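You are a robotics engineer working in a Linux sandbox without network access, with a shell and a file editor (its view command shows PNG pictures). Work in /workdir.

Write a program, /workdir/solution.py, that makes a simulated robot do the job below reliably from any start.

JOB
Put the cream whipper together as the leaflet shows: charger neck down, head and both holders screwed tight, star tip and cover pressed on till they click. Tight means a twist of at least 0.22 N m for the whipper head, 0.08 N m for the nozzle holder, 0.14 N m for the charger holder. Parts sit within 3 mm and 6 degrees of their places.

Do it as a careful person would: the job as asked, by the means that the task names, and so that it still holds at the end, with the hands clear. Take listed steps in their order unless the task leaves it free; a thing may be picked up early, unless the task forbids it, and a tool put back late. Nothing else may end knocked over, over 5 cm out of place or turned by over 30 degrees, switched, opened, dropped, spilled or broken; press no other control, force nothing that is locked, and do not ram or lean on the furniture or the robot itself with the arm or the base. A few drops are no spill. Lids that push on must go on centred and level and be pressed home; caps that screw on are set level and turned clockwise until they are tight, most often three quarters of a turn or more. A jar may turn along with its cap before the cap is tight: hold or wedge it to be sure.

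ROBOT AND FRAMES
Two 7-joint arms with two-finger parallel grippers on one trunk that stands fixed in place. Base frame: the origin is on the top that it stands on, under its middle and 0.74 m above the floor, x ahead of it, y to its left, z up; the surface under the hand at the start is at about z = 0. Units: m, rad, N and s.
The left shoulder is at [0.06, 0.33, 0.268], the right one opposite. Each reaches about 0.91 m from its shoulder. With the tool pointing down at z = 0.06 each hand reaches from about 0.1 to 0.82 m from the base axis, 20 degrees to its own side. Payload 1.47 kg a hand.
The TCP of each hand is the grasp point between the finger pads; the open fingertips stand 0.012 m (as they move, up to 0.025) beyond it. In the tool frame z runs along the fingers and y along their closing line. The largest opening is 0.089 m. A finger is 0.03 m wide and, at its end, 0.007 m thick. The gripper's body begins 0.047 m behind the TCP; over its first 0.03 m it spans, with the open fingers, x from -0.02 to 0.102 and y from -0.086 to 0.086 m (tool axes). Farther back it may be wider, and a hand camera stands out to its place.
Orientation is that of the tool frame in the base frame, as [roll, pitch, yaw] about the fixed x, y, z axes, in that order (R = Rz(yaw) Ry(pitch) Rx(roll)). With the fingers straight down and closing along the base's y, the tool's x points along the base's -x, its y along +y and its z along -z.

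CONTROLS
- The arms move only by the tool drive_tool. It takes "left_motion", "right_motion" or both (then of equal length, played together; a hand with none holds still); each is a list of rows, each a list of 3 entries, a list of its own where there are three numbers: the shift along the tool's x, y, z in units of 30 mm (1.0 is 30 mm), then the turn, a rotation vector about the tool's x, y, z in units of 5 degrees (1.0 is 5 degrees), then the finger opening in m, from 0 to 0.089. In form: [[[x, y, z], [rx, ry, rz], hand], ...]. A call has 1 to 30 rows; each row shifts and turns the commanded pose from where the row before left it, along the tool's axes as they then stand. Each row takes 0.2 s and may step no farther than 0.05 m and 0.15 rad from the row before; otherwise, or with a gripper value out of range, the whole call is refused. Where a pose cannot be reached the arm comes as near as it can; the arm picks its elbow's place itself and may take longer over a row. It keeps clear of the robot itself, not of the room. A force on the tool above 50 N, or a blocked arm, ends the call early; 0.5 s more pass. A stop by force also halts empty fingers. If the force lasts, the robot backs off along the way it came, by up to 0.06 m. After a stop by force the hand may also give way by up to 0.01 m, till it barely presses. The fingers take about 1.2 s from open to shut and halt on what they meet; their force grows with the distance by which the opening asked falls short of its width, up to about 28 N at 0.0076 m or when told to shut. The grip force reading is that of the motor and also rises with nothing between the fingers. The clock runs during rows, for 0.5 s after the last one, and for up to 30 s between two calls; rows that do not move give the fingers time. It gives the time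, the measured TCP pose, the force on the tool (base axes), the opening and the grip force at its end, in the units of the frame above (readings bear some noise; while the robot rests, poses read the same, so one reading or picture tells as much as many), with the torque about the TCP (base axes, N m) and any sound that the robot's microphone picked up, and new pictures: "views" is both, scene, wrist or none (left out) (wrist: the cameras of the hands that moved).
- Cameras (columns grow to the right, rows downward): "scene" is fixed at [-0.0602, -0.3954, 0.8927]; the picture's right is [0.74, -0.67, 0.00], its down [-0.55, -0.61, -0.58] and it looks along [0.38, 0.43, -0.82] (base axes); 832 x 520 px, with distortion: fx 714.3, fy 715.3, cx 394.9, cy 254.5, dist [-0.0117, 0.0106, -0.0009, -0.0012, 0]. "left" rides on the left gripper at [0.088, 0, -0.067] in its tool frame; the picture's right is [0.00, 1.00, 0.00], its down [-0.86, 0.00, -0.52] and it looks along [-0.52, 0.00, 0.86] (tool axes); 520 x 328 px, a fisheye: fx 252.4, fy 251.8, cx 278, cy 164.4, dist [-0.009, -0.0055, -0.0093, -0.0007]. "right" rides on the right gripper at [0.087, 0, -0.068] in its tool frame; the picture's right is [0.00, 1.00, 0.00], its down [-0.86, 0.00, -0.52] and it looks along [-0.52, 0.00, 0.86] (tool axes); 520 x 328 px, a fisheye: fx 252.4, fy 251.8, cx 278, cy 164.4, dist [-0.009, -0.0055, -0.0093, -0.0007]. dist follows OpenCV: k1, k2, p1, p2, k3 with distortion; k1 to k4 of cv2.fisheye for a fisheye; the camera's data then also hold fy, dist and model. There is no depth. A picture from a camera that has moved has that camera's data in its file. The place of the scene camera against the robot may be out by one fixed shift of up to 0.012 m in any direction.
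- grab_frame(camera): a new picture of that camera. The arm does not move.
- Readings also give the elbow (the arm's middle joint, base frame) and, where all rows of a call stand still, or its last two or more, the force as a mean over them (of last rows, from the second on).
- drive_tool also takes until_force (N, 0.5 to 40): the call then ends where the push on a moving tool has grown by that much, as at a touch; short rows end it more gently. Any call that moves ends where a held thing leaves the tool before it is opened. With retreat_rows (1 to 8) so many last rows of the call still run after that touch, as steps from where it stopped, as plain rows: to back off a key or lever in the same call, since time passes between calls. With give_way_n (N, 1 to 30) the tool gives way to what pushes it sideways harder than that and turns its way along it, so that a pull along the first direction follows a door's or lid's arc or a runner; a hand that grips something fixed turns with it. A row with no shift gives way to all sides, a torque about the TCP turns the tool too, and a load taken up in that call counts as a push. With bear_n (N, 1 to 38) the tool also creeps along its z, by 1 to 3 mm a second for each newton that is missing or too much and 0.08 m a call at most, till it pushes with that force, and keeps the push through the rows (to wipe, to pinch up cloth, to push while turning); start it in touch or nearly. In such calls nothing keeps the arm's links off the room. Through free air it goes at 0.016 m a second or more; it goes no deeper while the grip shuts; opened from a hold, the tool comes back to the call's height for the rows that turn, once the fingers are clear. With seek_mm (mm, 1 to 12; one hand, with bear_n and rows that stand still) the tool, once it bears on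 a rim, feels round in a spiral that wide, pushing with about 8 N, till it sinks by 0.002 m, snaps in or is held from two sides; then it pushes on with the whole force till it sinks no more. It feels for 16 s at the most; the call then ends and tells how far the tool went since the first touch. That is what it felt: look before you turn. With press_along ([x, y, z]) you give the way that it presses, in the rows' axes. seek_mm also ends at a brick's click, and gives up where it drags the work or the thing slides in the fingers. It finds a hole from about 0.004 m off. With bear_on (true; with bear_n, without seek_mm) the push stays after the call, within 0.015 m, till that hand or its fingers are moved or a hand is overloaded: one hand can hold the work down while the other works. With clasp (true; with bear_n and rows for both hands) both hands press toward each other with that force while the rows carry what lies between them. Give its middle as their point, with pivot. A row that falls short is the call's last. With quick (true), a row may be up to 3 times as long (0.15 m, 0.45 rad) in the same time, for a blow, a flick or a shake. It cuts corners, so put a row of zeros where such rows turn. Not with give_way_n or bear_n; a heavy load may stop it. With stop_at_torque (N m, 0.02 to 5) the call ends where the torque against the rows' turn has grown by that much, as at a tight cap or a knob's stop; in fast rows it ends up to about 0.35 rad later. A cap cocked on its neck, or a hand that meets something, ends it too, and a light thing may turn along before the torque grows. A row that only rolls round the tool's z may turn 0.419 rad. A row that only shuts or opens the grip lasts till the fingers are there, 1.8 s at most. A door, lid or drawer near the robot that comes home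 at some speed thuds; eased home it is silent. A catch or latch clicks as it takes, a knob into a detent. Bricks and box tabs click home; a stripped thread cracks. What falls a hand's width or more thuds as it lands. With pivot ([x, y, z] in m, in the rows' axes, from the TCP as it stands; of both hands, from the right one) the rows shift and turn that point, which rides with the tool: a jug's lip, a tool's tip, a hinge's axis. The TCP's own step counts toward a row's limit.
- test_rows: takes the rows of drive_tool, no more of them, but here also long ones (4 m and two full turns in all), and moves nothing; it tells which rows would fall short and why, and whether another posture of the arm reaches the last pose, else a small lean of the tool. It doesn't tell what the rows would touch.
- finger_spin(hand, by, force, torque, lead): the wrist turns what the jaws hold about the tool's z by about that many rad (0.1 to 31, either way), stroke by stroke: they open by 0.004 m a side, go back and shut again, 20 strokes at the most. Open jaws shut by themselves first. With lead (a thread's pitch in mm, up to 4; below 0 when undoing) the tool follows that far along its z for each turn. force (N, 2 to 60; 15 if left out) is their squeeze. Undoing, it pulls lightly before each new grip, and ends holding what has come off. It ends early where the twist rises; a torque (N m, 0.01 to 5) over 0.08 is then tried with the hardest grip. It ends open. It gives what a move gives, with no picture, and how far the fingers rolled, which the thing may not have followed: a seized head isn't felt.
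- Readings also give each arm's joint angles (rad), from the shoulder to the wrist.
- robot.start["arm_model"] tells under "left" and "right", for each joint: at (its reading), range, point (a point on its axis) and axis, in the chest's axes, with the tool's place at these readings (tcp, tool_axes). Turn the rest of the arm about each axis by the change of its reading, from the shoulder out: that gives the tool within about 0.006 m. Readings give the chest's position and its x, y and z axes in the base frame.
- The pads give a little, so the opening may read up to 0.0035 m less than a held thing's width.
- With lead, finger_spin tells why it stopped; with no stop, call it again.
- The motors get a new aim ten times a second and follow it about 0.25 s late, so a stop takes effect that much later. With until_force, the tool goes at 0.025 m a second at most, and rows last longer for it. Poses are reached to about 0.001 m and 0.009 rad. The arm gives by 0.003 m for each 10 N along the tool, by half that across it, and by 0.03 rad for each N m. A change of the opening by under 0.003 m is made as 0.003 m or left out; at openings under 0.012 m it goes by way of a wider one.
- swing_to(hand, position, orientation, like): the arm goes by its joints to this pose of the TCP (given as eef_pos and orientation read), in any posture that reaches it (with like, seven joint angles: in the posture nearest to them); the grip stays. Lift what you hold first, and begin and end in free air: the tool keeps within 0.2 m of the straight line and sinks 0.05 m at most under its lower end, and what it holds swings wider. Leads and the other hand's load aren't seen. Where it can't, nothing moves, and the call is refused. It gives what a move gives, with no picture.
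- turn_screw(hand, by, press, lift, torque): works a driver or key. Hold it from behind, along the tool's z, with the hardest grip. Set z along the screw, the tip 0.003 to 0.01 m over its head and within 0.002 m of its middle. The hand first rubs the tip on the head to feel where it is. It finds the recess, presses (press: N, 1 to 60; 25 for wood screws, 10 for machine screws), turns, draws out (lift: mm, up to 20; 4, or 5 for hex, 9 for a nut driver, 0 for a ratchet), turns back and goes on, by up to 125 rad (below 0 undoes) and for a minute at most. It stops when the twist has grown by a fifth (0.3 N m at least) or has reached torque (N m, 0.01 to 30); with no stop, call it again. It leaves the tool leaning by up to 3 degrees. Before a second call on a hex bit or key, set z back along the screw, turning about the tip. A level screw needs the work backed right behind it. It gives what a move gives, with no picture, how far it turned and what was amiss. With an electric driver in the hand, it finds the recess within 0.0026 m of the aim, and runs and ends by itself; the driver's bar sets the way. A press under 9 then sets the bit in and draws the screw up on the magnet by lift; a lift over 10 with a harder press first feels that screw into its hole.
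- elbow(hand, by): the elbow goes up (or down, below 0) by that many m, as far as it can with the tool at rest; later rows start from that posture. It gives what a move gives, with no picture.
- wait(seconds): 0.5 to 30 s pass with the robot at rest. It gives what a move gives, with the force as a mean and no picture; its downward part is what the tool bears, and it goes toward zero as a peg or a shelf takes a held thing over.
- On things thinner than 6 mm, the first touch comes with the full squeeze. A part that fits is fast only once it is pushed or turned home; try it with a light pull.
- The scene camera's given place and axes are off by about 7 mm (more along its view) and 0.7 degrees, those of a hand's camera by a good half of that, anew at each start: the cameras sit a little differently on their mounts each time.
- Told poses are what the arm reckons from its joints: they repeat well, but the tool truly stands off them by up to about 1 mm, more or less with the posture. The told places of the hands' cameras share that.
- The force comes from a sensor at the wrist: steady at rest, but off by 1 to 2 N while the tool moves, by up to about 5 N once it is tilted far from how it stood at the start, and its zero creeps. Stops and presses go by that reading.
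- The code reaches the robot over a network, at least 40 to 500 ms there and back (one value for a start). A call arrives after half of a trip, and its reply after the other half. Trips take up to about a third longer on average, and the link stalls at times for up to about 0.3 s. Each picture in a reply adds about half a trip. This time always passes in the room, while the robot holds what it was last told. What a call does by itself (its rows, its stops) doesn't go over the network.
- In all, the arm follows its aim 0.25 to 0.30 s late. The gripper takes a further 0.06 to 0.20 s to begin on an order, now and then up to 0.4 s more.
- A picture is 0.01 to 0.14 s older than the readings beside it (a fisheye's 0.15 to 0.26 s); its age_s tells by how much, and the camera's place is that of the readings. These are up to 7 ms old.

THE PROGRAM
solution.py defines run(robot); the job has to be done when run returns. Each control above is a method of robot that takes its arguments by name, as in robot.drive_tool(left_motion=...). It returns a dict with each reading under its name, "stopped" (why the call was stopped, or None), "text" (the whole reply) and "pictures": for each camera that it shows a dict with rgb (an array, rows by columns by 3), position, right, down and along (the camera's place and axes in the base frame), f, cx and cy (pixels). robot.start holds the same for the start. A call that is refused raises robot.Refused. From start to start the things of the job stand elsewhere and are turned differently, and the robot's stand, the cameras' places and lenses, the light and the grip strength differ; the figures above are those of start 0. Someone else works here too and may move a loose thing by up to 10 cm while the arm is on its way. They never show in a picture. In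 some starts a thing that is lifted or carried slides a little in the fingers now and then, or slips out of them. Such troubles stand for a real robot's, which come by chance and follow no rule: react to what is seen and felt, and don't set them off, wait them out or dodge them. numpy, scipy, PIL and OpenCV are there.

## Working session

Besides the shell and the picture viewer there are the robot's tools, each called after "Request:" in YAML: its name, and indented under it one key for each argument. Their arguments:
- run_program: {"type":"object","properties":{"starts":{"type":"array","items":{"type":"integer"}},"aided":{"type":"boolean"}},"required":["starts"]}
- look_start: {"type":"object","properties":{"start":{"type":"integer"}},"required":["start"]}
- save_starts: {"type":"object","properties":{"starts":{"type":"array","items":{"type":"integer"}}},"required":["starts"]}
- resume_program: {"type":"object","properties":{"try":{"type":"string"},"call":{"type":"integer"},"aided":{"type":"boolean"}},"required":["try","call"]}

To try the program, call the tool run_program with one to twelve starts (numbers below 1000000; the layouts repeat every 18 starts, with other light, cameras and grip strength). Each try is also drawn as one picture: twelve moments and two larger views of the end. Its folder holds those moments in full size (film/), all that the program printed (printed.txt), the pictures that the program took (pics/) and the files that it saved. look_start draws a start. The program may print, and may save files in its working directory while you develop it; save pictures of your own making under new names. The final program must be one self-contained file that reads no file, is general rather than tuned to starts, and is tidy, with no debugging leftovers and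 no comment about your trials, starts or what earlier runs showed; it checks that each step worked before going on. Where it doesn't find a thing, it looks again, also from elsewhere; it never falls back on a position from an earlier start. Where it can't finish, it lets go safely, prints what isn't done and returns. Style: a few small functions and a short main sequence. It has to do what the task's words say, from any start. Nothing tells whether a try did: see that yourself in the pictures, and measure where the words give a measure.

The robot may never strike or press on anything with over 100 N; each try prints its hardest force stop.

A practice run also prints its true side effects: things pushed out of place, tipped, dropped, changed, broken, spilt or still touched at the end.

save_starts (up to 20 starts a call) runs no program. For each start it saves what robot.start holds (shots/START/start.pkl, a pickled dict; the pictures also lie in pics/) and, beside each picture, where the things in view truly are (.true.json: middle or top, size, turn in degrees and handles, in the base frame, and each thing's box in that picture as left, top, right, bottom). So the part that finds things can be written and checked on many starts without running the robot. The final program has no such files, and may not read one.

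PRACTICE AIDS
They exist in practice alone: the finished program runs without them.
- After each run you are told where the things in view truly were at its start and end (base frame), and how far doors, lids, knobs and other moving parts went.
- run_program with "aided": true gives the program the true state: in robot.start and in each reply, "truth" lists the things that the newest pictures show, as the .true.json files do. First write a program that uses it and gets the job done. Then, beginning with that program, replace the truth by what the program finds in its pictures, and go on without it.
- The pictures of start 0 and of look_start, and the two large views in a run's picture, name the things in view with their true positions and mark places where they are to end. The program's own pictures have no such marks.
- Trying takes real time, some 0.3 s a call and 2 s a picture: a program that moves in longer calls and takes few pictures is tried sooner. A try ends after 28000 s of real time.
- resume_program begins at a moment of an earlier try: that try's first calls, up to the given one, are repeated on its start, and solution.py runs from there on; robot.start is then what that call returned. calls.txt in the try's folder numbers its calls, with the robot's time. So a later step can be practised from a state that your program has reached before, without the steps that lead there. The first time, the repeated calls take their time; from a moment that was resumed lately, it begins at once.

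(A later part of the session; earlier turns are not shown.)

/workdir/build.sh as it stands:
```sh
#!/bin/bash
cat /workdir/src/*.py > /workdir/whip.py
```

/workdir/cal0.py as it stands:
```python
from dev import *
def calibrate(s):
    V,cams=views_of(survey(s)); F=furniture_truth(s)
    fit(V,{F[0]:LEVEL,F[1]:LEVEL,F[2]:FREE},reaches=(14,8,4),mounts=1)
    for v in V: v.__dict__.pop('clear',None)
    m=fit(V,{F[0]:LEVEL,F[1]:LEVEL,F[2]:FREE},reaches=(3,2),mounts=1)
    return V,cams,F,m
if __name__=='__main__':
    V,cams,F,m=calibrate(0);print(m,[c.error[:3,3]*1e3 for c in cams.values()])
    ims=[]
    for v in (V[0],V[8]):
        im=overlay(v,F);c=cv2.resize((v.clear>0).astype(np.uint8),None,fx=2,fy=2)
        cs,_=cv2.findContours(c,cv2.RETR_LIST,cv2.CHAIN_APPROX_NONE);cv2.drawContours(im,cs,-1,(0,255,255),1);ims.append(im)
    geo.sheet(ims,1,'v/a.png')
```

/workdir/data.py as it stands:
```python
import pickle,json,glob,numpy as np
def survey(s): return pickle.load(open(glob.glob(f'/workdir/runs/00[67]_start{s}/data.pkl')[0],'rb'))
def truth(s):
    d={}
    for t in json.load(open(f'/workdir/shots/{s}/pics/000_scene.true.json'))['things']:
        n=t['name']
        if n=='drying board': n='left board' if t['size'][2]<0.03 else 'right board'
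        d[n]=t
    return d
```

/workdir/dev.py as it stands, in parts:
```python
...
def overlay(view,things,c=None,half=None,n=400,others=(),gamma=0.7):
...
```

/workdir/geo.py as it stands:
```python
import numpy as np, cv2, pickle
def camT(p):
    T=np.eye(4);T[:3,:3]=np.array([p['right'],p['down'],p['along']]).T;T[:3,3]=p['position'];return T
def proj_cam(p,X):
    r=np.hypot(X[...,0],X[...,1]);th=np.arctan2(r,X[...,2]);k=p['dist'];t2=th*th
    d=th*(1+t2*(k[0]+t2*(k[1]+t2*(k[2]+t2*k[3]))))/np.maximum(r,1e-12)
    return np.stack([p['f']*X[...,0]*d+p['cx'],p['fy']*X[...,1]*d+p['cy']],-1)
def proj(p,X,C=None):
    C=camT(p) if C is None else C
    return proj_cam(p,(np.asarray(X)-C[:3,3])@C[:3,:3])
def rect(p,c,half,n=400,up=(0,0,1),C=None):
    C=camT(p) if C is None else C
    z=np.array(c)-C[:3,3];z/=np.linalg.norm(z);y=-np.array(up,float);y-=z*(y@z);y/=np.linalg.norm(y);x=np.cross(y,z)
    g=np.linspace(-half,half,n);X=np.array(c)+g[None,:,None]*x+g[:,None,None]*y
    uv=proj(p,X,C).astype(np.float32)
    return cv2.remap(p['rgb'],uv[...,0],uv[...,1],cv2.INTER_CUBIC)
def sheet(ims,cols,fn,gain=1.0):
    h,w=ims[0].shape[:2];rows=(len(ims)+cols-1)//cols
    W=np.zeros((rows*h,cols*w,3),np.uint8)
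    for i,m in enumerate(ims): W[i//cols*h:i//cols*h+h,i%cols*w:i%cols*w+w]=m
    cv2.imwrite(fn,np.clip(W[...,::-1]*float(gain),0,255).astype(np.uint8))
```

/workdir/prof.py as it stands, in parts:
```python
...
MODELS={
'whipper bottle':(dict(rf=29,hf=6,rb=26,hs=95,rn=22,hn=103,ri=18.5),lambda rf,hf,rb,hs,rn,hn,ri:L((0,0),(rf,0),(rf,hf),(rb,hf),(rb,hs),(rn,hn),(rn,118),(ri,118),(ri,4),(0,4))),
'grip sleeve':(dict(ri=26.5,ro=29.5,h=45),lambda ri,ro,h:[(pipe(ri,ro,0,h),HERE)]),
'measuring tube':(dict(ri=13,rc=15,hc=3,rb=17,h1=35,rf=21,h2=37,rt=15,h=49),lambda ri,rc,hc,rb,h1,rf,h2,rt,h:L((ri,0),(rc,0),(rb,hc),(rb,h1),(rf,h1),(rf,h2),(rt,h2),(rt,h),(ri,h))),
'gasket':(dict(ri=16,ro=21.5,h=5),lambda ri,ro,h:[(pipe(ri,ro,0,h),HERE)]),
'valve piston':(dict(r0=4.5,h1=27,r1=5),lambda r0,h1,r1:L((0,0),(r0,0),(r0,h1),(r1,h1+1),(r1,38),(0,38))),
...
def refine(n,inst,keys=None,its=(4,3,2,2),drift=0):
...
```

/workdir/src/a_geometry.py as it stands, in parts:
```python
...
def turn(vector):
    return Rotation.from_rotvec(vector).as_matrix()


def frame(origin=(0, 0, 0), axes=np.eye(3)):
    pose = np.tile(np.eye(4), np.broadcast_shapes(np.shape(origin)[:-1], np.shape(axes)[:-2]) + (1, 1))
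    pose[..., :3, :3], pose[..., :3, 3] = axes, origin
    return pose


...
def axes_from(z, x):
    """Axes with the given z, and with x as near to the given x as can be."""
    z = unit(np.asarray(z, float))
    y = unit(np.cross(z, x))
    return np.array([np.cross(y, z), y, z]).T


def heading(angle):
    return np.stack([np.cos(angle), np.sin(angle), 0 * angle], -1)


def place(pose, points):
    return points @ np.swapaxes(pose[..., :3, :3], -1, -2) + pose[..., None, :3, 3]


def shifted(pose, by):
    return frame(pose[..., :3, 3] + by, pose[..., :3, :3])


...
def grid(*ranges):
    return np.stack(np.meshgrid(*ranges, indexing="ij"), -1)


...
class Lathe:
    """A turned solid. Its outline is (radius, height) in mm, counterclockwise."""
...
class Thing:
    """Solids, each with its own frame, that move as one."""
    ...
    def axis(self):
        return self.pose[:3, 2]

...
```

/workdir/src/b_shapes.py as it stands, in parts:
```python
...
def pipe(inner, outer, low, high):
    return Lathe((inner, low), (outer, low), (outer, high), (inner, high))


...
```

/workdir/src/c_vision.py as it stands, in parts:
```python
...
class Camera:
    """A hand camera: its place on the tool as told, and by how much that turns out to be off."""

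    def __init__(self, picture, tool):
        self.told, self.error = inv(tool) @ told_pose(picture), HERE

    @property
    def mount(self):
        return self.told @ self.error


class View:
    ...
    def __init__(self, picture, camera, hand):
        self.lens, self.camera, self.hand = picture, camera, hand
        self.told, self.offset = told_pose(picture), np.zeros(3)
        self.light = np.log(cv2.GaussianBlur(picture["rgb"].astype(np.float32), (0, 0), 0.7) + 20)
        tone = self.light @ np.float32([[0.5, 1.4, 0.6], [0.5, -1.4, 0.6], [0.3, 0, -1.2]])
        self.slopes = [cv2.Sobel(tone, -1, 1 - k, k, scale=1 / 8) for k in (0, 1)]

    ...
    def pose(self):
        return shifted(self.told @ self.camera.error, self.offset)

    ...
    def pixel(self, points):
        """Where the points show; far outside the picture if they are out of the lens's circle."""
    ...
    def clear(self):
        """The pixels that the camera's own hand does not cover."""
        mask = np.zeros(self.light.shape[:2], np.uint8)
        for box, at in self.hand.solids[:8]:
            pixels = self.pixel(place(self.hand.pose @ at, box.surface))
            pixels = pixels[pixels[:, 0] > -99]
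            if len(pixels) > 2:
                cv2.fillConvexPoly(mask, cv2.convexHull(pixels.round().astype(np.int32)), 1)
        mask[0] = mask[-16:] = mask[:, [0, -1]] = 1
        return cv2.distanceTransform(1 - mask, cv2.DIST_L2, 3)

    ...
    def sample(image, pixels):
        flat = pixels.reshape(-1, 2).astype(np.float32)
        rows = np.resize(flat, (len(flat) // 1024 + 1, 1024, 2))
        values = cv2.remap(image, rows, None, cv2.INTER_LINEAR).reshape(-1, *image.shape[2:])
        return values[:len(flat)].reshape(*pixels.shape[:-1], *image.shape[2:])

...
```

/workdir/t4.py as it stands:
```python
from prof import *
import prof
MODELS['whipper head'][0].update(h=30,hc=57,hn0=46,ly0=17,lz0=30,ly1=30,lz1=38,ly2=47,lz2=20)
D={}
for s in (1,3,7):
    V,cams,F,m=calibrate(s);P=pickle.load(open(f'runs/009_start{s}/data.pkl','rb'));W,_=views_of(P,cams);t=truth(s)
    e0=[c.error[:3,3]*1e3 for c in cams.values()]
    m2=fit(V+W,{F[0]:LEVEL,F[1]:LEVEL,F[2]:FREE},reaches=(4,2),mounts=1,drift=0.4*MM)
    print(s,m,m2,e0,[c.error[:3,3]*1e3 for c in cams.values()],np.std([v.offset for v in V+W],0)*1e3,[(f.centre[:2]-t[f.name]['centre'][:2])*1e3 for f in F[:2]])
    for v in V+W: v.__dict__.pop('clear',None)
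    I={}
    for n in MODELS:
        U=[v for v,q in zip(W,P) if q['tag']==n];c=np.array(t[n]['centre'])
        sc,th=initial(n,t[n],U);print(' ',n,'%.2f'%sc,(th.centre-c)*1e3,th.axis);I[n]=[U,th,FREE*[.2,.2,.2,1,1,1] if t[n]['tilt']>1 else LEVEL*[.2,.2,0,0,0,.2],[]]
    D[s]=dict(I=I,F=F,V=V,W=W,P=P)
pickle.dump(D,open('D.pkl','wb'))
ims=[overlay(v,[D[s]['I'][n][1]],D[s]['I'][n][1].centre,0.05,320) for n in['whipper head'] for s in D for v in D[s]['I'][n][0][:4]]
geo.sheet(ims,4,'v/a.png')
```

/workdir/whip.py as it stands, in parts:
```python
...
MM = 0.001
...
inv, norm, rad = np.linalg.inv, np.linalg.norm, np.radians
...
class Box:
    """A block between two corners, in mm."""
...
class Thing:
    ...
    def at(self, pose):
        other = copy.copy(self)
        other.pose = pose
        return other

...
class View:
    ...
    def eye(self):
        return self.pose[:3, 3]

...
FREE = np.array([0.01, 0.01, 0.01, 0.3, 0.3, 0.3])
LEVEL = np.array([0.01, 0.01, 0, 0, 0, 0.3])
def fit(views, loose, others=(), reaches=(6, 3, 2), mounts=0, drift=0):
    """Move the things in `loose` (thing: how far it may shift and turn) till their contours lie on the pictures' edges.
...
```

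View /workdir/v/a.png

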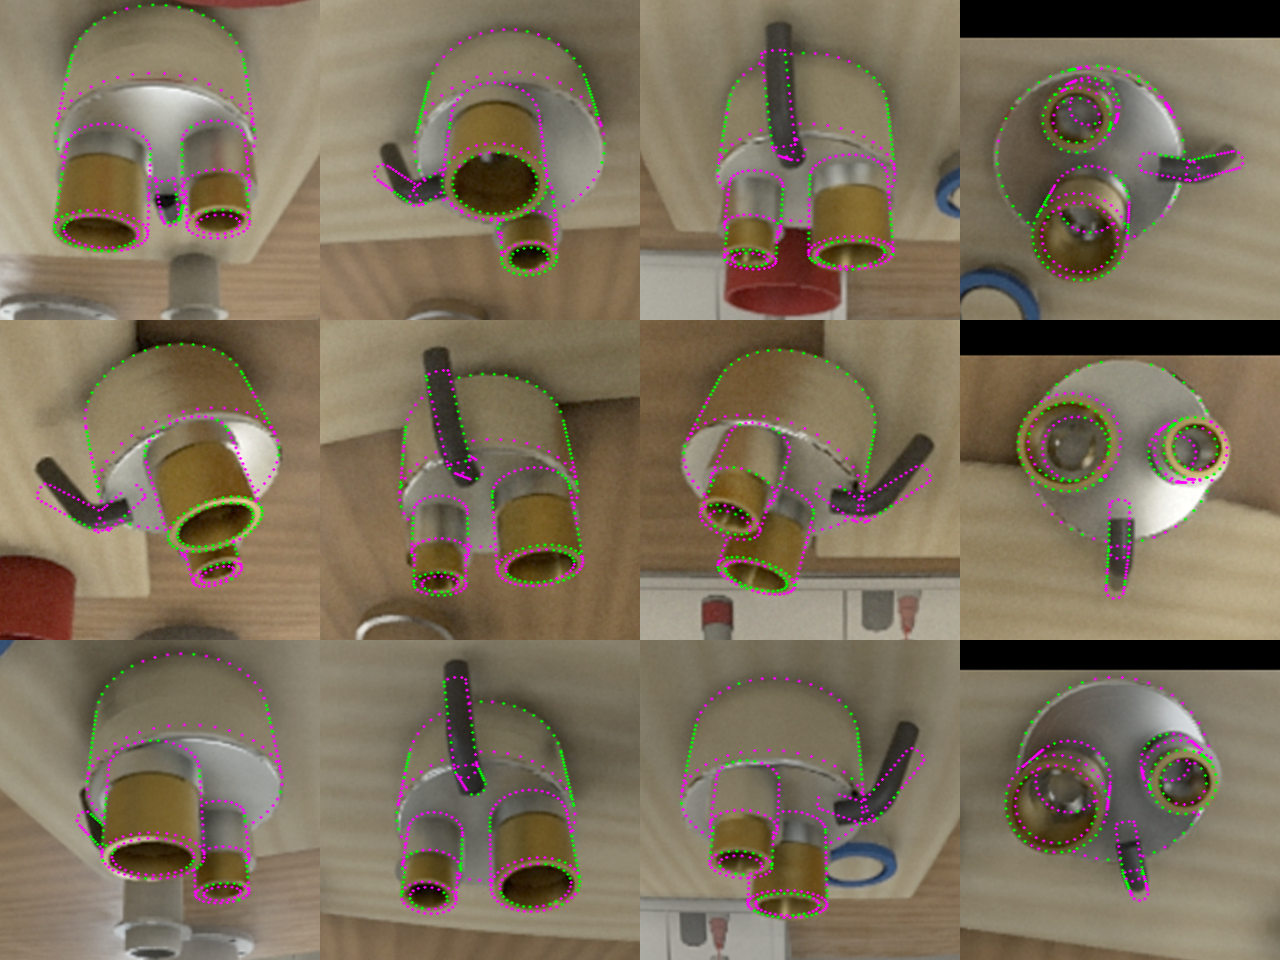

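```bash
cd /workdir; cat > t5.py <<'E'
from prof import *
import sys
D=pickle.load(open('D.pkl','rb'))
if 'init' in sys.argv: MODELS['whipper head'][0].update(h=33,hc=57,hn0=46,ly0=21,lz0=35,ly1=32,lz1=36,ly2=47,lz2=10)
for n in MODELS:
    inst=[D[s]['I'][n] for s in D if not (s==1 and n in('charger holder','nozzle holder','tip cover'))]
    refine(n,inst,drift=0.3*MM,its=(4,3,2,2,2))
pickle.dump(D,open('D2.pkl','wb'))
def sheet(names,fn):
    ims=[overlay(v,[D[s]['I'][n][1]],D[s]['I'][n][1].centre+(0.03*Z if 'bottle' in n else 0),min(D[s]['I'][n][1].size,0.05)*1.05,260) for n in names for s,k in((3,0),(3,1),(3,3),(7,0),(7,2)) for v in D[s]['I'][n][0][k:k+1]]
    geo.sheet(ims,5,fn)
N=list(MODELS);sheet(N[:6],'v/a.png');sheet(N[6:],'v/b.png')
E
time python t5.py init
```

```text
whipper bottle [0.63 0.65 0.62] {'rf': '29.53±0.06', 'hf': '10.11±0.26', 'rb': '26.04±0.03', 'hs': '93.82±0.29', 'rn': '21.40±0.03', 'hn': '104.75±0.59', 'ri': '17.92±0.03'}
grip sleeve [0.68 0.72 0.72] {'ri': '27.23±0.02', 'ro': '29.42±0.02', 'h': '45.13±0.03'}
measuring tube [0.67 0.71 0.66] {'ri': '12.22±0.03', 'rc': '15.09±0.07', 'hc': '3.95±0.24', 'rb': '17.00±0.04', 'h1': '35.35±0.06', 'rf': '21.24±0.03', 'h2': '37.35±0.05', 'rt': '14.67±0.03', 'h': '49.35±0.03'}
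gasket [0.75 0.73 0.69] {'ri': '16.10±0.03', 'ro': '21.28±0.02', 'h': '4.79±0.03'}
valve piston [0.62 0.65 0.6 ] {'r0': '4.31±0.03', 'h1': '26.93±0.29', 'r1': '4.68±0.03'}
cream charger [0.74 0.78 0.78] {'rn': '3.49±0.08', 'hn': '7.85±0.39', 'hs': '17.52±0.21', 'r': '8.71±0.02', 'ht': '58.76±0.26', 'r2': '7.60±0.20', 'h2': '61.60±0.26', 'r3': '4.00±0.15'}
nozzle holder [0.44 0.49] {'ri': '9.47±0.14', 'r': '11.22±0.03', 'h': '30.07±0.08', 'rs': '5.66±0.07'}
charger holder [0.66 0.66] {'ri': '13.37±0.10', 'r': '14.89±0.03', 'h': '66.04±0.18', 'rt': '11.44±0.15'}
star tip [0.66 0.62 0.65] {'ri': '6.99±0.07', 'r': '9.50±0.03', 'h1': '11.96±0.08', 'r1': '7.17±0.12', 'h2': '24.13±0.54', 'r2': '6.87±0.11', 'r3': '3.65±0.09'}
tip cover [0.61 0.57] {'ri': '8.85±0.09', 'r': '10.26±0.03'}
whipper head [0.51 0.54 0.48] {'r': '28.77±0.02', 'h': '32.18±0.03', 'xn': '-17.62±0.03', 'rn': '7.94±0.02', 'rni': '5.90±0.03', 'hn': '55.58±0.03', 'hn0': '46.97±0.06', 'rp': '9.36±0.03', 'xc': '14.25±0.03', 'rc': '11.89±0.01', 'rci': '9.95±0.02', 'hc': '57.48±0.02', 'ly0': '21.08±0.06', 'lz0': '36.04±0.09', 'ly1': '34.14±0.08', 'lz1': '35.71±0.10', 'ly2': '46.42±0.07', 'lz2': '8.33±0.13'}
real	0m25.860s
user	0m26.516s
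sys	0m3.002s
```

View /workdir/v/a.png

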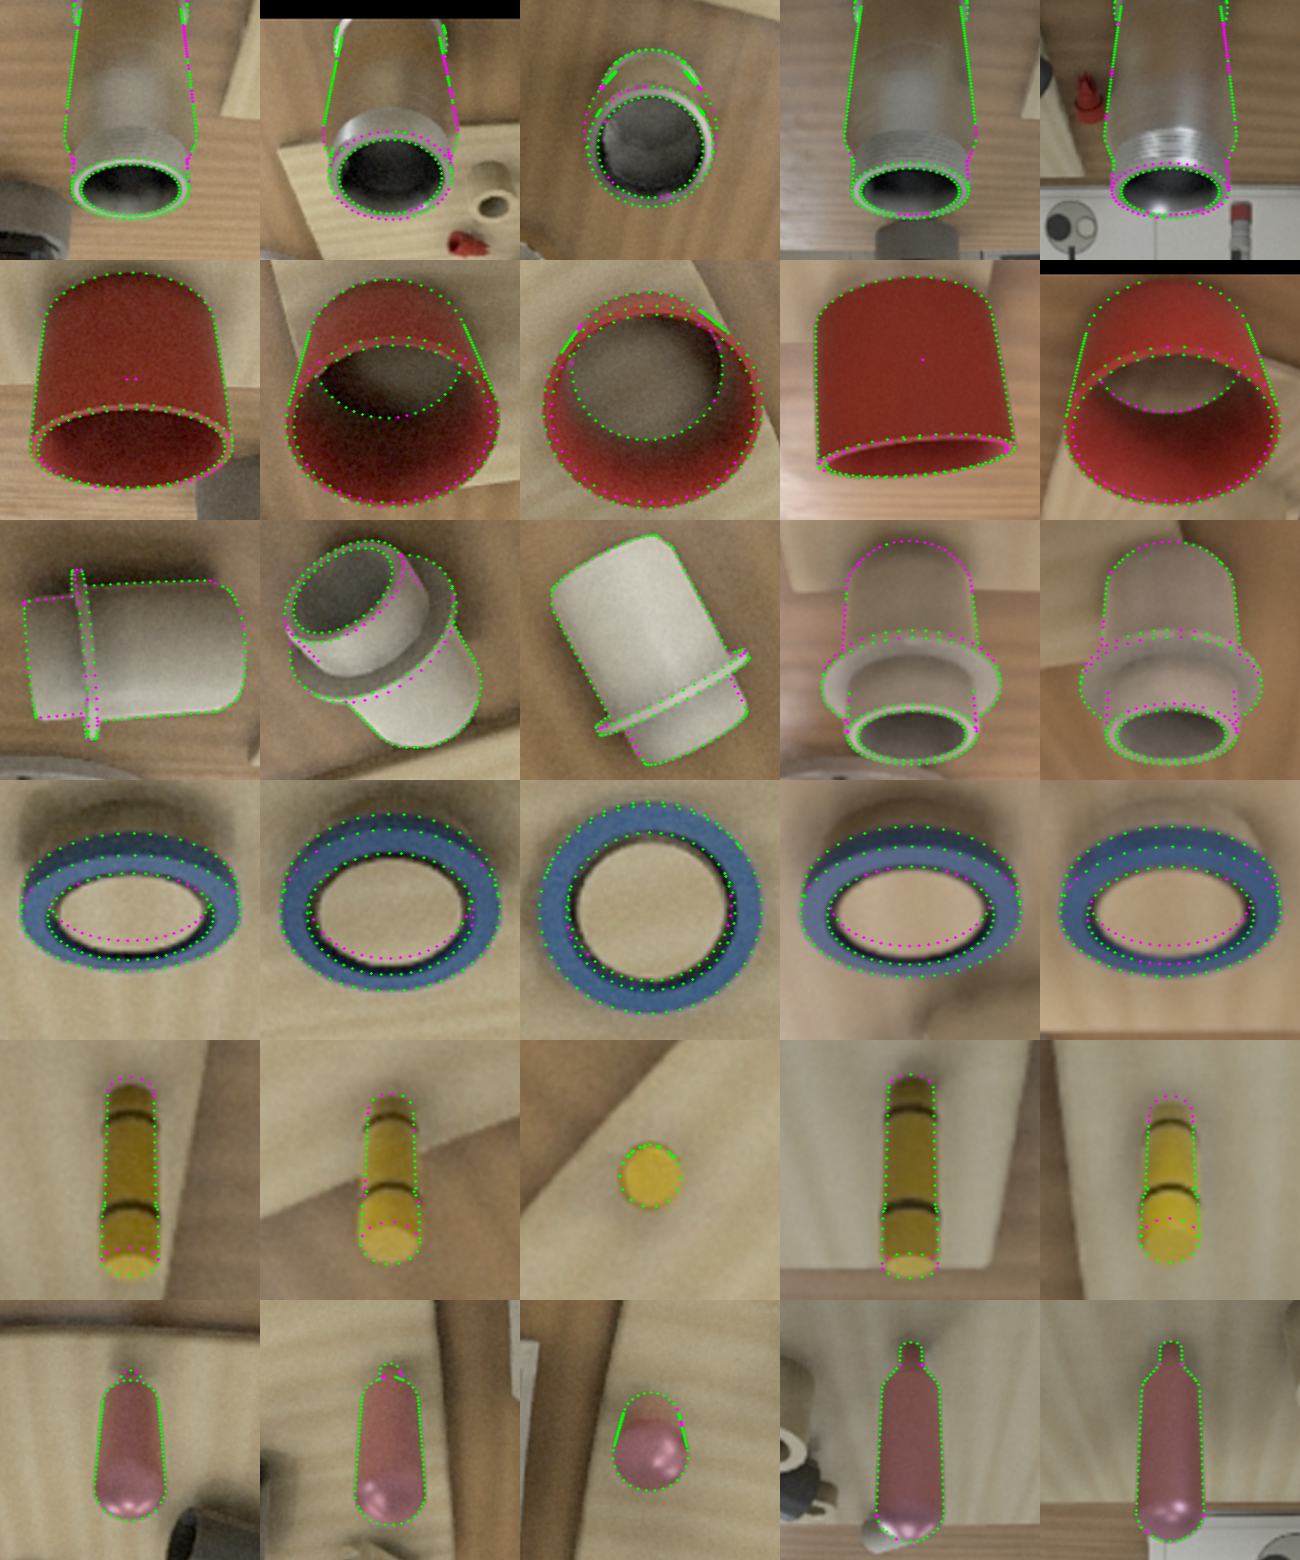

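View /workdir/v/b.png

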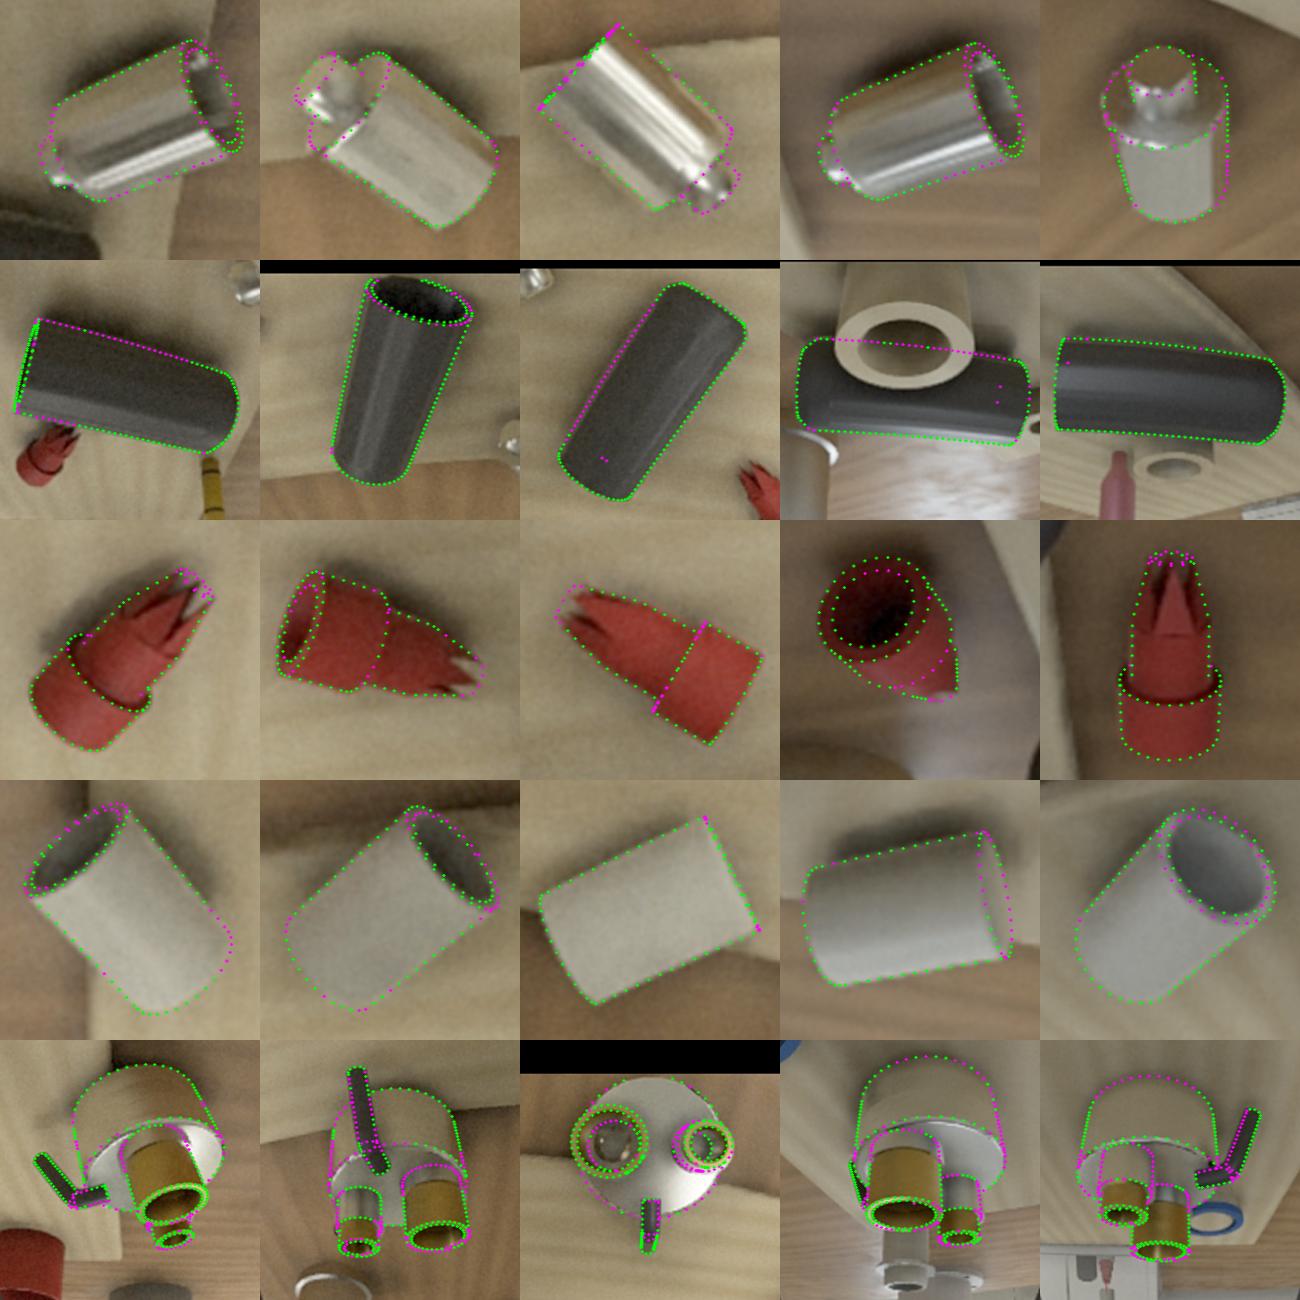

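```bash
cd /workdir; python - <<'E'
s=open('src/c_vision.py').read()
old=s[s.index("        self.light = np.log"):s.index("    @property\n    def pose(self):\n        return shifted(self.told")]
new='''        self.rgb = cv2.GaussianBlur(picture["rgb"].astype(np.float32), (0, 0), 0.7)
        tone = self.rgb @ np.float32([[0.5, 1.4, 0.6], [0.5, -1.4, 0.6], [0.3, 0, -1.2]])
        level = cv2.GaussianBlur(self.rgb.mean(2), (0, 0), 5)[..., None] + 20
        self.slopes = [cv2.Sobel(tone, -1, 1 - k, k, scale=1 / 8) / level for k in (0, 1)]

'''
s=s.replace(old,new).replace("self.light.shape","self.rgb.shape")
open('src/c_vision.py','w').write(s)
E
./build.sh; sed -i "s/^MODELS\['whipper head'\]\[0\].update.*//" t4.py; python t4.py | grep -v '^ '; python t5.py
```

```text
1 [np.float64(0.7036863301182988), np.float64(0.7310699555131005), np.float64(0.8101940099162165)] [np.float64(0.7062014292059522), np.float64(0.677764916488862), np.float64(0.8221237119920287)] [array([6.2 , 0.27, 0.16]), array([ 0.42,  3.01, -3.28])] [array([5.22, 0.22, 1.01]), array([-0.07,  3.46, -2.66])] [0.45 0.47 0.44] [array([-0.47,  0.35]), array([-2.41, -0.72])]
3 [np.float64(0.7453185497542706), np.float64(0.7521866000361902), np.float64(0.9279991768653016)] [np.float64(0.7167560381468533), np.float64(0.6971513822741884), np.float64(0.8644292836220077)] [array([ 0.64,  6.22, -6.52]), array([-5.32, -4.15, -4.24])] [array([-0.26,  6.  , -5.67]), array([-5.49, -4.12, -3.63])] [0.23 0.31 0.25] [array([-0.38,  0.09]), array([-0.87, -0.65])]
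7 [np.float64(0.7330496037534852), np.float64(0.8342591326790365), np.float64(0.9015612684747675)] [np.float64(0.6785901576397623), np.float64(0.7586266811512011), np.float64(0.8368813956043909)] [array([ 2.28, -1.69,  2.35]), array([-2.9 ,  4.3 ,  3.04])] [array([ 1.86, -2.03,  2.65]), array([-3.15,  3.85,  3.23])] [0.26 0.35 0.24] [array([ 0.05, -0.05]), array([0.43, 0.52])]
whipper bottle [0.63 0.66 0.63] {'rf': '29.38±0.06', 'hf': '10.18±0.26', 'rb': '26.09±0.03', 'hs': '93.40±0.31', 'rn': '21.22±0.03', 'hn': '106.12±0.53', 'ri': '18.23±0.03'}
grip sleeve [0.74 0.77 0.75] {'ri': '27.29±0.02', 'ro': '29.55±0.02', 'h': '45.24±0.03'}
measuring tube [0.66 0.72 0.67] {'ri': '12.33±0.03', 'rc': '15.07±0.07', 'hc': '4.16±0.28', 'rb': '16.97±0.04', 'h1': '35.46±0.06', 'rf': '21.18±0.03', 'h2': '37.45±0.05', 'rt': '14.55±0.03', 'h': '49.48±0.03'}
gasket [0.78 0.74 0.72] {'ri': '16.33±0.02', 'ro': '21.35±0.02', 'h': '4.95±0.03'}
valve piston [0.55 0.59 0.54] {'r0': '4.63±0.04', 'h1': '26.57±0.55', 'r1': '4.81±0.03'}
cream charger [0.71 0.79 0.76] {'rn': '3.56±0.09', 'hn': '7.87±0.37', 'hs': '17.76±0.21', 'r': '8.79±0.02', 'ht': '58.86±0.25', 'r2': '7.67±0.21', 'h2': '61.60±0.28', 'r3': '4.14±0.15'}
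nozzle holder [0.44 0.49] {'ri': '9.84±0.15', 'r': '11.19±0.03', 'h': '29.98±0.08', 'rs': '5.53±0.07'}
charger holder [0.67 0.65] {'ri': '13.52±0.11', 'r': '14.86±0.03', 'h': '66.23±0.17', 'rt': '11.45±0.15'}
star tip [0.67 0.65 0.68] {'ri': '7.04±0.07', 'r': '9.62±0.03', 'h1': '11.93±0.08', 'r1': '7.44±0.12', 'h2': '23.74±0.57', 'r2': '7.03±0.11', 'r3': '3.79±0.09'}
tip cover [0.61 0.57] {'ri': '9.34±0.09', 'r': '10.24±0.03'}
whipper head [0.53 0.56 0.52] {'r': '28.66±0.02', 'h': '32.32±0.03', 'xn': '-17.61±0.03', 'rn': '7.96±0.02', 'rni': '6.08±0.02', 'hn': '55.43±0.03', 'hn0': '47.46±0.05', 'rp': '10.25±0.02', 'xc': '14.29±0.03', 'rc': '11.92±0.01', 'rci': '10.08±0.02', 'hc': '57.48±0.02', 'ly0': '20.93±0.06', 'lz0': '36.40±0.09', 'ly1': '34.67±0.09', 'lz1': '35.32±0.11', 'ly2': '46.34±0.07', 'lz2': '8.13±0.13'}
```

```bash
cd /workdir; cat > t6.py <<'E'
from prof import *
import prof
D=pickle.load(open('D2.pkl','rb'))
def ortho(v,pose,z):
    g=grid(np.linspace(.14,-.14,560),np.linspace(.11,-.11,440),[z])[:,:,0]
    return (255*(v.sample(v.lens['rgb'],v.pixel(place(pose,g)))/255.)**.7).astype(np.uint8)
ims=[]
for s in D:
    d=D[s];U=[v for v,q in zip(d['W'],d['P']) if q['tag']=='right board']
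    ims.append(ortho(U[3],d['F'][1].pose,0.037))
    g=d['I']['gasket'][1];print(place(inv(d['F'][0].pose),g.pose[:3,3][None])*1e3)
geo.sheet(ims,3,'v/a.png')
E
python t6.py
```

```text
[[55.65 50.41 19.5 ]]
[[55.44 50.6  19.5 ]]
[[55.13 49.99 19.5 ]]
```

View /workdir/v/a.png

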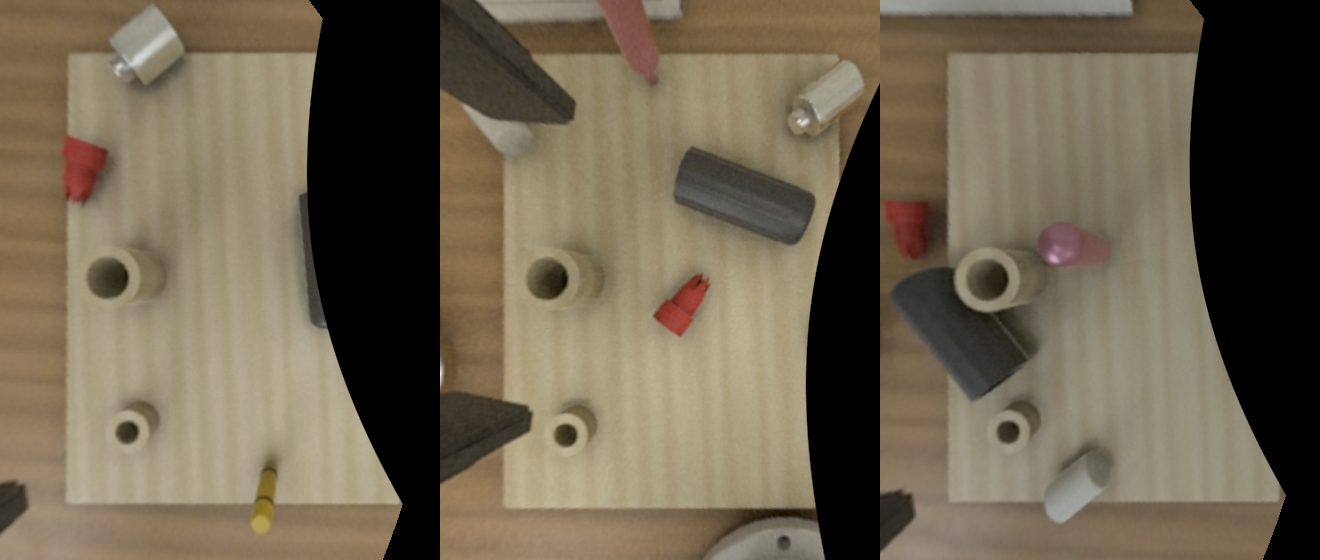

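```bash
cd /workdir; cat > t7.py <<'E'
from prof import *
D=pickle.load(open('D2.pkl','rb'))
MODELS['rb']=(dict(x1=0,y1=55,ri1=10,ro1=16,h1=37,x2=-75,y2=55,ri2=6,ro2=11,h2=26),lambda x1,y1,ri1,ro1,h1,x2,y2,ri2,ro2,h2:[(pipe(ri1,ro1,9,h1),mm(x1,y1)),(pipe(ri2,ro2,9,h2),mm(x2,y2))])
inst=[[[v for v,q in zip(d['W'],d['P']) if q['tag']=='right board']+d['V'][:8],d['F'][1],LEVEL*0.01,[]] for d in D.values()]
refine('rb',inst,its=(8,6,4,3,2,2))
MODELS['lb']=(dict(r0=18,r1=15,h=23),lambda r0,r1,h:[(Lathe((0,9),(r0,9),(r0,19),(r1,19),(r1,h),(0,h)),mm(55,50))])
inst=[[[v for v,q in zip(d['W'],d['P']) if q['tag']=='gasket'],d['F'][0],LEVEL*0.1,[d['I']['gasket'][1]]] for d in D.values()]
refine('lb',inst,its=(6,4,3,2,2),drift=0.3*MM)
E
python t7.py
```

```text
rb [0.4  0.47 0.48] {'x1': '0.35±0.06', 'y1': '54.97±0.09', 'ri1': '10.33±0.04', 'ro1': '15.79±0.02', 'h1': '38.50±0.05', 'x2': '-78.39±0.12', 'y2': '55.33±0.13', 'ri2': '6.85±0.13', 'ro2': '11.20±0.08', 'h2': '24.68±0.14'}
lb [0.58 0.54 0.54] {'r0': '18.30±0.08', 'r1': '15.08±0.03', 'h': '24.11±0.05'}
```

```bash
cd /workdir; cat > src/b_shapes.py <<'E'


# ---------------------------------------------------------------- the things of the job, in mm

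HERE = np.eye(4)


def mm(x=0, y=0, z=0, axes=np.eye(3)):
    return frame(np.array([x, y, z]) * MM, axes)


def rod(a, b, radius):
    a, b = np.array(a, float), np.array(b, float)
    length = norm(b - a)
    return Lathe((0, 0), (radius, 0), (radius, length), (0, length)), mm(*a, axes_from(b - a, X))


def pipe(inner, outer, low, high):
    return Lathe((inner, low), (outer, low), (outer, high), (inner, high))


def turned(name, *outline):
    return Thing(name, [(Lathe(*outline), HERE)])


NOZZLE_PORT, CHARGER_PORT = -17.6, 14.3
BOTTLE = turned("bottle", (0, 0), (29.3, 0), (29.3, 10), (26, 10), (26, 93.5), (21.2, 106), (21.2, 118), (18.2, 118),
                (18.2, 4), (0, 4))
SLEEVE = turned("sleeve", (27.3, 0), (29.5, 0), (29.5, 45), (27.3, 45))
TUBE = turned("measuring tube", (12.3, 0), (15, 0), (17, 4), (17, 35.4), (21.2, 35.4), (21.2, 37.4), (14.6, 37.4),
              (14.6, 49.4), (12.3, 49.4))
GASKET = turned("gasket", (16.3, 0), (21.4, 0), (21.4, 5), (16.3, 5))
HEAD = Thing("head", [(Lathe((23, 0), (28.7, 0), (28.7, 32.3), (0, 32.3), (0, 29), (23, 29)), HERE),
                      (Lathe((6.1, 32), (10.2, 32), (10.2, 47.4), (8, 47.4), (8, 55.4), (6.1, 55.4)), mm(NOZZLE_PORT)),
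                      (pipe(10.1, 11.9, 32, 57.4), mm(CHARGER_PORT)),
                      rod((0, 21, 36.4), (0, 34.7, 35.3), 3), rod((0, 34.7, 35.3), (0, 46.3, 8.1), 3)])
PISTON = turned("piston", (0, 0), (4.5, 0), (4.5, 26.5), (4.8, 27.5), (4.8, 38), (0, 38))
NOZZLE_HOLDER = turned("nozzle holder", (9.5, 0), (11.2, 0), (11.2, 30), (5.6, 30), (5.6, 38), (0, 38), (0, 26), (9.5, 26))
CHARGER = turned("charger", (0, 0), (3.6, 0), (3.6, 8), (8.8, 17.7), (8.8, 58.8), (7.7, 61.6), (4.1, 64.6), (0, 65))
CHARGER_HOLDER = turned("charger holder", (13.4, 0), (14.9, 0), (14.9, 66.2), (11.4, 70), (0, 70), (0, 66), (13.4, 64))
TIP = turned("star tip", (7, 0), (9.6, 0), (9.6, 12), (7.4, 12), (7, 23.7), (3.8, 36), (2.8, 36), (5.5, 23.7), (5.5, 12), (7, 12))
COVER = turned("cover", (9.2, 0), (10.2, 0), (10.2, 29), (0, 29), (0, 27.5), (9.2, 27.5))

BOARD = (Box((-135, -100, 0), (135, 100, 9)), HERE)
LEFT_BOARD = Thing("left board", [BOARD, (Lathe((0, 9), (18.3, 9), (18.3, 19), (15, 19), (15, 23.5), (0, 23.5)), mm(55, 50))])
RIGHT_BOARD = Thing("right board", [BOARD, (pipe(10.3, 15.8, 9, 37.5), mm(0, 55)), (pipe(6.8, 11.2, 9, 24.5), mm(-78, 55))])
LEAFLET = Thing("leaflet", [(Box((0, -210, -4), (300, 210, 0)), mm(0, 0, 5.5, turn(-rad(60) * Y)))])
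ROOM = Thing("room", [(Box((-900, -900, -100), (900, 900, 0)), HERE), (Box((720, -900, 0), (900, 900, 900)), HERE)])
TRUNK = Thing("trunk", [(Box((-100, -50, 0), (56, 50, 115)), HERE), (Box((-25, -25, 0), (25, 25, 900)), HERE)])


def fingertip(opening):
    """How far the fingertips stand beyond the TCP, in m."""
    return np.sqrt(0.055 ** 2 - (opening / 2 - 0.009) ** 2) - 0.030


@functools.cache
def gripper(opening):
    half, tip = opening / 2, fingertip(opening * MM) / MM
    finger = [(Box((-15, half, tip - 40), (15, half + 7, tip)), HERE),
              (Box((-12, half + 7, tip - 40), (12, half + 13, tip - 10)), HERE),
              (Box((-8, -9, 0), (8, 6, 47)), mm(0, half + 9, tip - 41, axes_from([0, 1, -1.05], X))),
              (Box((-13, -7, 0), (13, 7, 55)), mm(0, half + 8, tip - 41, axes_from([0, 12 - half, -tip - 30], X)))]
    body = [Box((-28, -53, -100), (28, 53, -45)), Box((-36, -50, -150), (36, 50, -100)),
            Box((-58, -18, -120), (-28, 18, -78)), Box((70, -14, -100), (108, 14, -68)), Box((36, -6, -125), (70, 6, -85))]
    mirror = frame(axes=turn(np.pi * Z))
    return Thing("hand", finger + [(box, mirror @ at) for box, at in finger] + [(box, HERE) for box in body])
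E
./build.sh
cat >> dev.py <<'E'
TN={'whipper bottle':BOTTLE,'grip sleeve':SLEEVE,'measuring tube':TUBE,'gasket':GASKET,'whipper head':HEAD,'valve piston':PISTON,'nozzle holder':NOZZLE_HOLDER,'cream charger':CHARGER,'charger holder':CHARGER_HOLDER,'star tip':TIP,'tip cover':COVER}
E
cat > gt.py <<'E'
# reference poses of every part in the 18 surveys: truth as seed, edges for the rest
from cal0 import *
from multiprocessing import Pool
def one(s):
    V,cams,F,m=calibrate(s);t=truth(s);out={}
    for n,mod in TN.items():
        c=np.array(t[n]['centre']);H=t[n]['size'][2];tl=rad(t[n]['tilt']);best=None
        U=sorted([v for v in V if v.sample(v.clear,v.pixel(c[None]))[0]>10],key=lambda v:norm(v.eye-c))[:9]
        for a in ([0] if t[n]['tilt']<2 or t[n]['tilt']>178 else np.arange(12)*np.pi/6):
            R=turn(heading(np.array(float(a)))*tl);mid=Z*H/2
            if mod is HEAD: R=R@turn(Z*rad(t[n]['yaw']));mid=np.array([0,0.0105,H/2])
            th=mod.at(frame(c-R@mid,R));sc=fit(U,{th:FREE*[.1,.1,.05,.5,.5,.5] if 1<t[n]['tilt']<179 else LEVEL*[.1,.1,0,0,0,.2]},F,reaches=(3,2))[0]
            sc-=abs(np.arccos(np.clip(th.axis[2],-1,1))-tl)*0.3
            if best is None or sc>best[0]: best=sc,th
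        out[mod.name]=best[1].pose
        print(s,n,'%.2f'%best[0],t[n]['tilt'],(best[1].centre-c)*1e3,best[1].axis) if best[0]<0.45 else 0
    return dict(parts=out,F=[f.pose for f in F],cams={h:c.error for h,c in cams.items()})
if __name__=='__main__':
    with Pool(2) as p: G=p.map(one,range(18))
    pickle.dump(G,open('gt.pkl','wb'))
E
export OMP_NUM_THREADS=1 OPENBLAS_NUM_THREADS=1; time python gt.py
```

```text
0 whipper head 0.42 0 [-0.8  0.2  0.2] [0. 0. 1.]
0 nozzle holder 0.32 90 [-0.18  0.32  0.5 ] [ 0.36  0.93 -0.02]
0 star tip 0.39 100 [-0.3   0.22  1.25] [-0.43  0.89 -0.14]
0 tip cover 0.45 90 [ 0.29 -0.64  1.04] [-0.82  0.57 -0.04]
1 whipper head 0.42 0 [0.17 0.32 0.2 ] [0. 0. 1.]
1 nozzle holder 0.35 90 [-0.85 -0.85 -0.34] [-0.66  0.75 -0.04]
1 star tip 0.43 99 [-1.33 -0.71  0.53] [-0.95  0.32 -0.07]
2 whipper head 0.41 0 [-0.02  0.51  0.2 ] [0. 0. 1.]
2 nozzle holder 0.32 90 [0.55 0.17 0.19] [-0.49 -0.87 -0.  ]
6 whipper head 0.45 0 [-0.51 -0.89  0.2 ] [0. 0. 1.]
6 nozzle holder 0.39 90 [-0.41 -0.1   0.47] [ 0.98 -0.21  0.04]
7 whipper head 0.40 0 [-0.29 -0.47  0.2 ] [0. 0. 1.]
7 nozzle holder 0.27 90 [0.02 0.31 0.61] [-0.54  0.84 -0.  ]
7 star tip 0.35 99 [-0.15  0.69  2.2 ] [-1.    0.01 -0.07]
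8 nozzle holder 0.40 90 [-1.07 -0.25  0.31] [ 0.94 -0.33  0.  ]
12 nozzle holder 0.39 90 [-0.5  -0.05 -0.  ] [-0.98 -0.19  0.01]
12 star tip 0.44 101 [-1.29 -0.43  1.3 ] [-0.98 -0.1  -0.16]
13 whipper head 0.41 11 [ 0.16 -0.61  0.71] [0.15 0.13 0.98]
13 nozzle holder 0.35 90 [-0.76 -0.89  0.89] [ 0.88  0.47 -0.  ]
14 whipper head 0.38 0 [ 0.33 -0.49  0.2 ] [0. 0. 1.]
14 nozzle holder 0.31 90 [ 0.59 -1.31  0.24] [-0.48 -0.87  0.09]
14 star tip 0.37 99 [ 2.11 -0.5   1.35] [-0.5  -0.86 -0.11]
3 nozzle holder 0.36 90 [ 0.21 -1.04  0.67] [-0.6   0.8  -0.01]
4 whipper head 0.44 17 [0.93 0.99 1.06] [-0.   -0.31  0.95]
4 valve piston 0.44 0 [-0.48 -0.25  0.  ] [0. 0. 1.]
4 nozzle holder 0.34 90 [-2.22 -0.21  0.63] [-0.77 -0.63  0.08]
5 whipper head 0.40 0 [0.96 1.95 0.2 ] [0. 0. 1.]
5 nozzle holder 0.34 90 [-0.4   1.39  0.63] [ 0.8  -0.61 -0.01]
9 whipper head 0.42 0 [-1.54  0.73  0.2 ] [0. 0. 1.]
9 nozzle holder 0.33 90 [ 0.92 -0.64  0.43] [-0.23  0.97  0.  ]
10 whipper head 0.44 0 [-1.44  1.24  0.2 ] [0. 0. 1.]
10 nozzle holder 0.44 90 [-1.99 -0.    0.49] [-0.66 -0.75  0.03]
11 whipper head 0.40 12 [-0.97  1.42  0.7 ] [0.16 0.13 0.98]
11 nozzle holder 0.36 89 [0.34 0.48 1.4 ] [0.65 0.76 0.01]
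11 cream charger 0.43 90 [ 0.18 -0.51  0.57] [0.01 1.   0.03]
11 tip cover 0.43 89 [ 0.51 -0.96  0.65] [ 0.03 -1.    0.02]
15 nozzle holder 0.28 90 [-0.15 -1.66  0.5 ] [-0.04  1.    0.03]
16 nozzle holder 0.32 90 [0.25 0.   0.84] [ 0.99 -0.13 -0.  ]
17 nozzle holder 0.34 90 [-0.41  0.03  1.37] [0.91 0.41 0.01]
real	1m30.166s
user	2m42.579s
sys	0m0.302s
```

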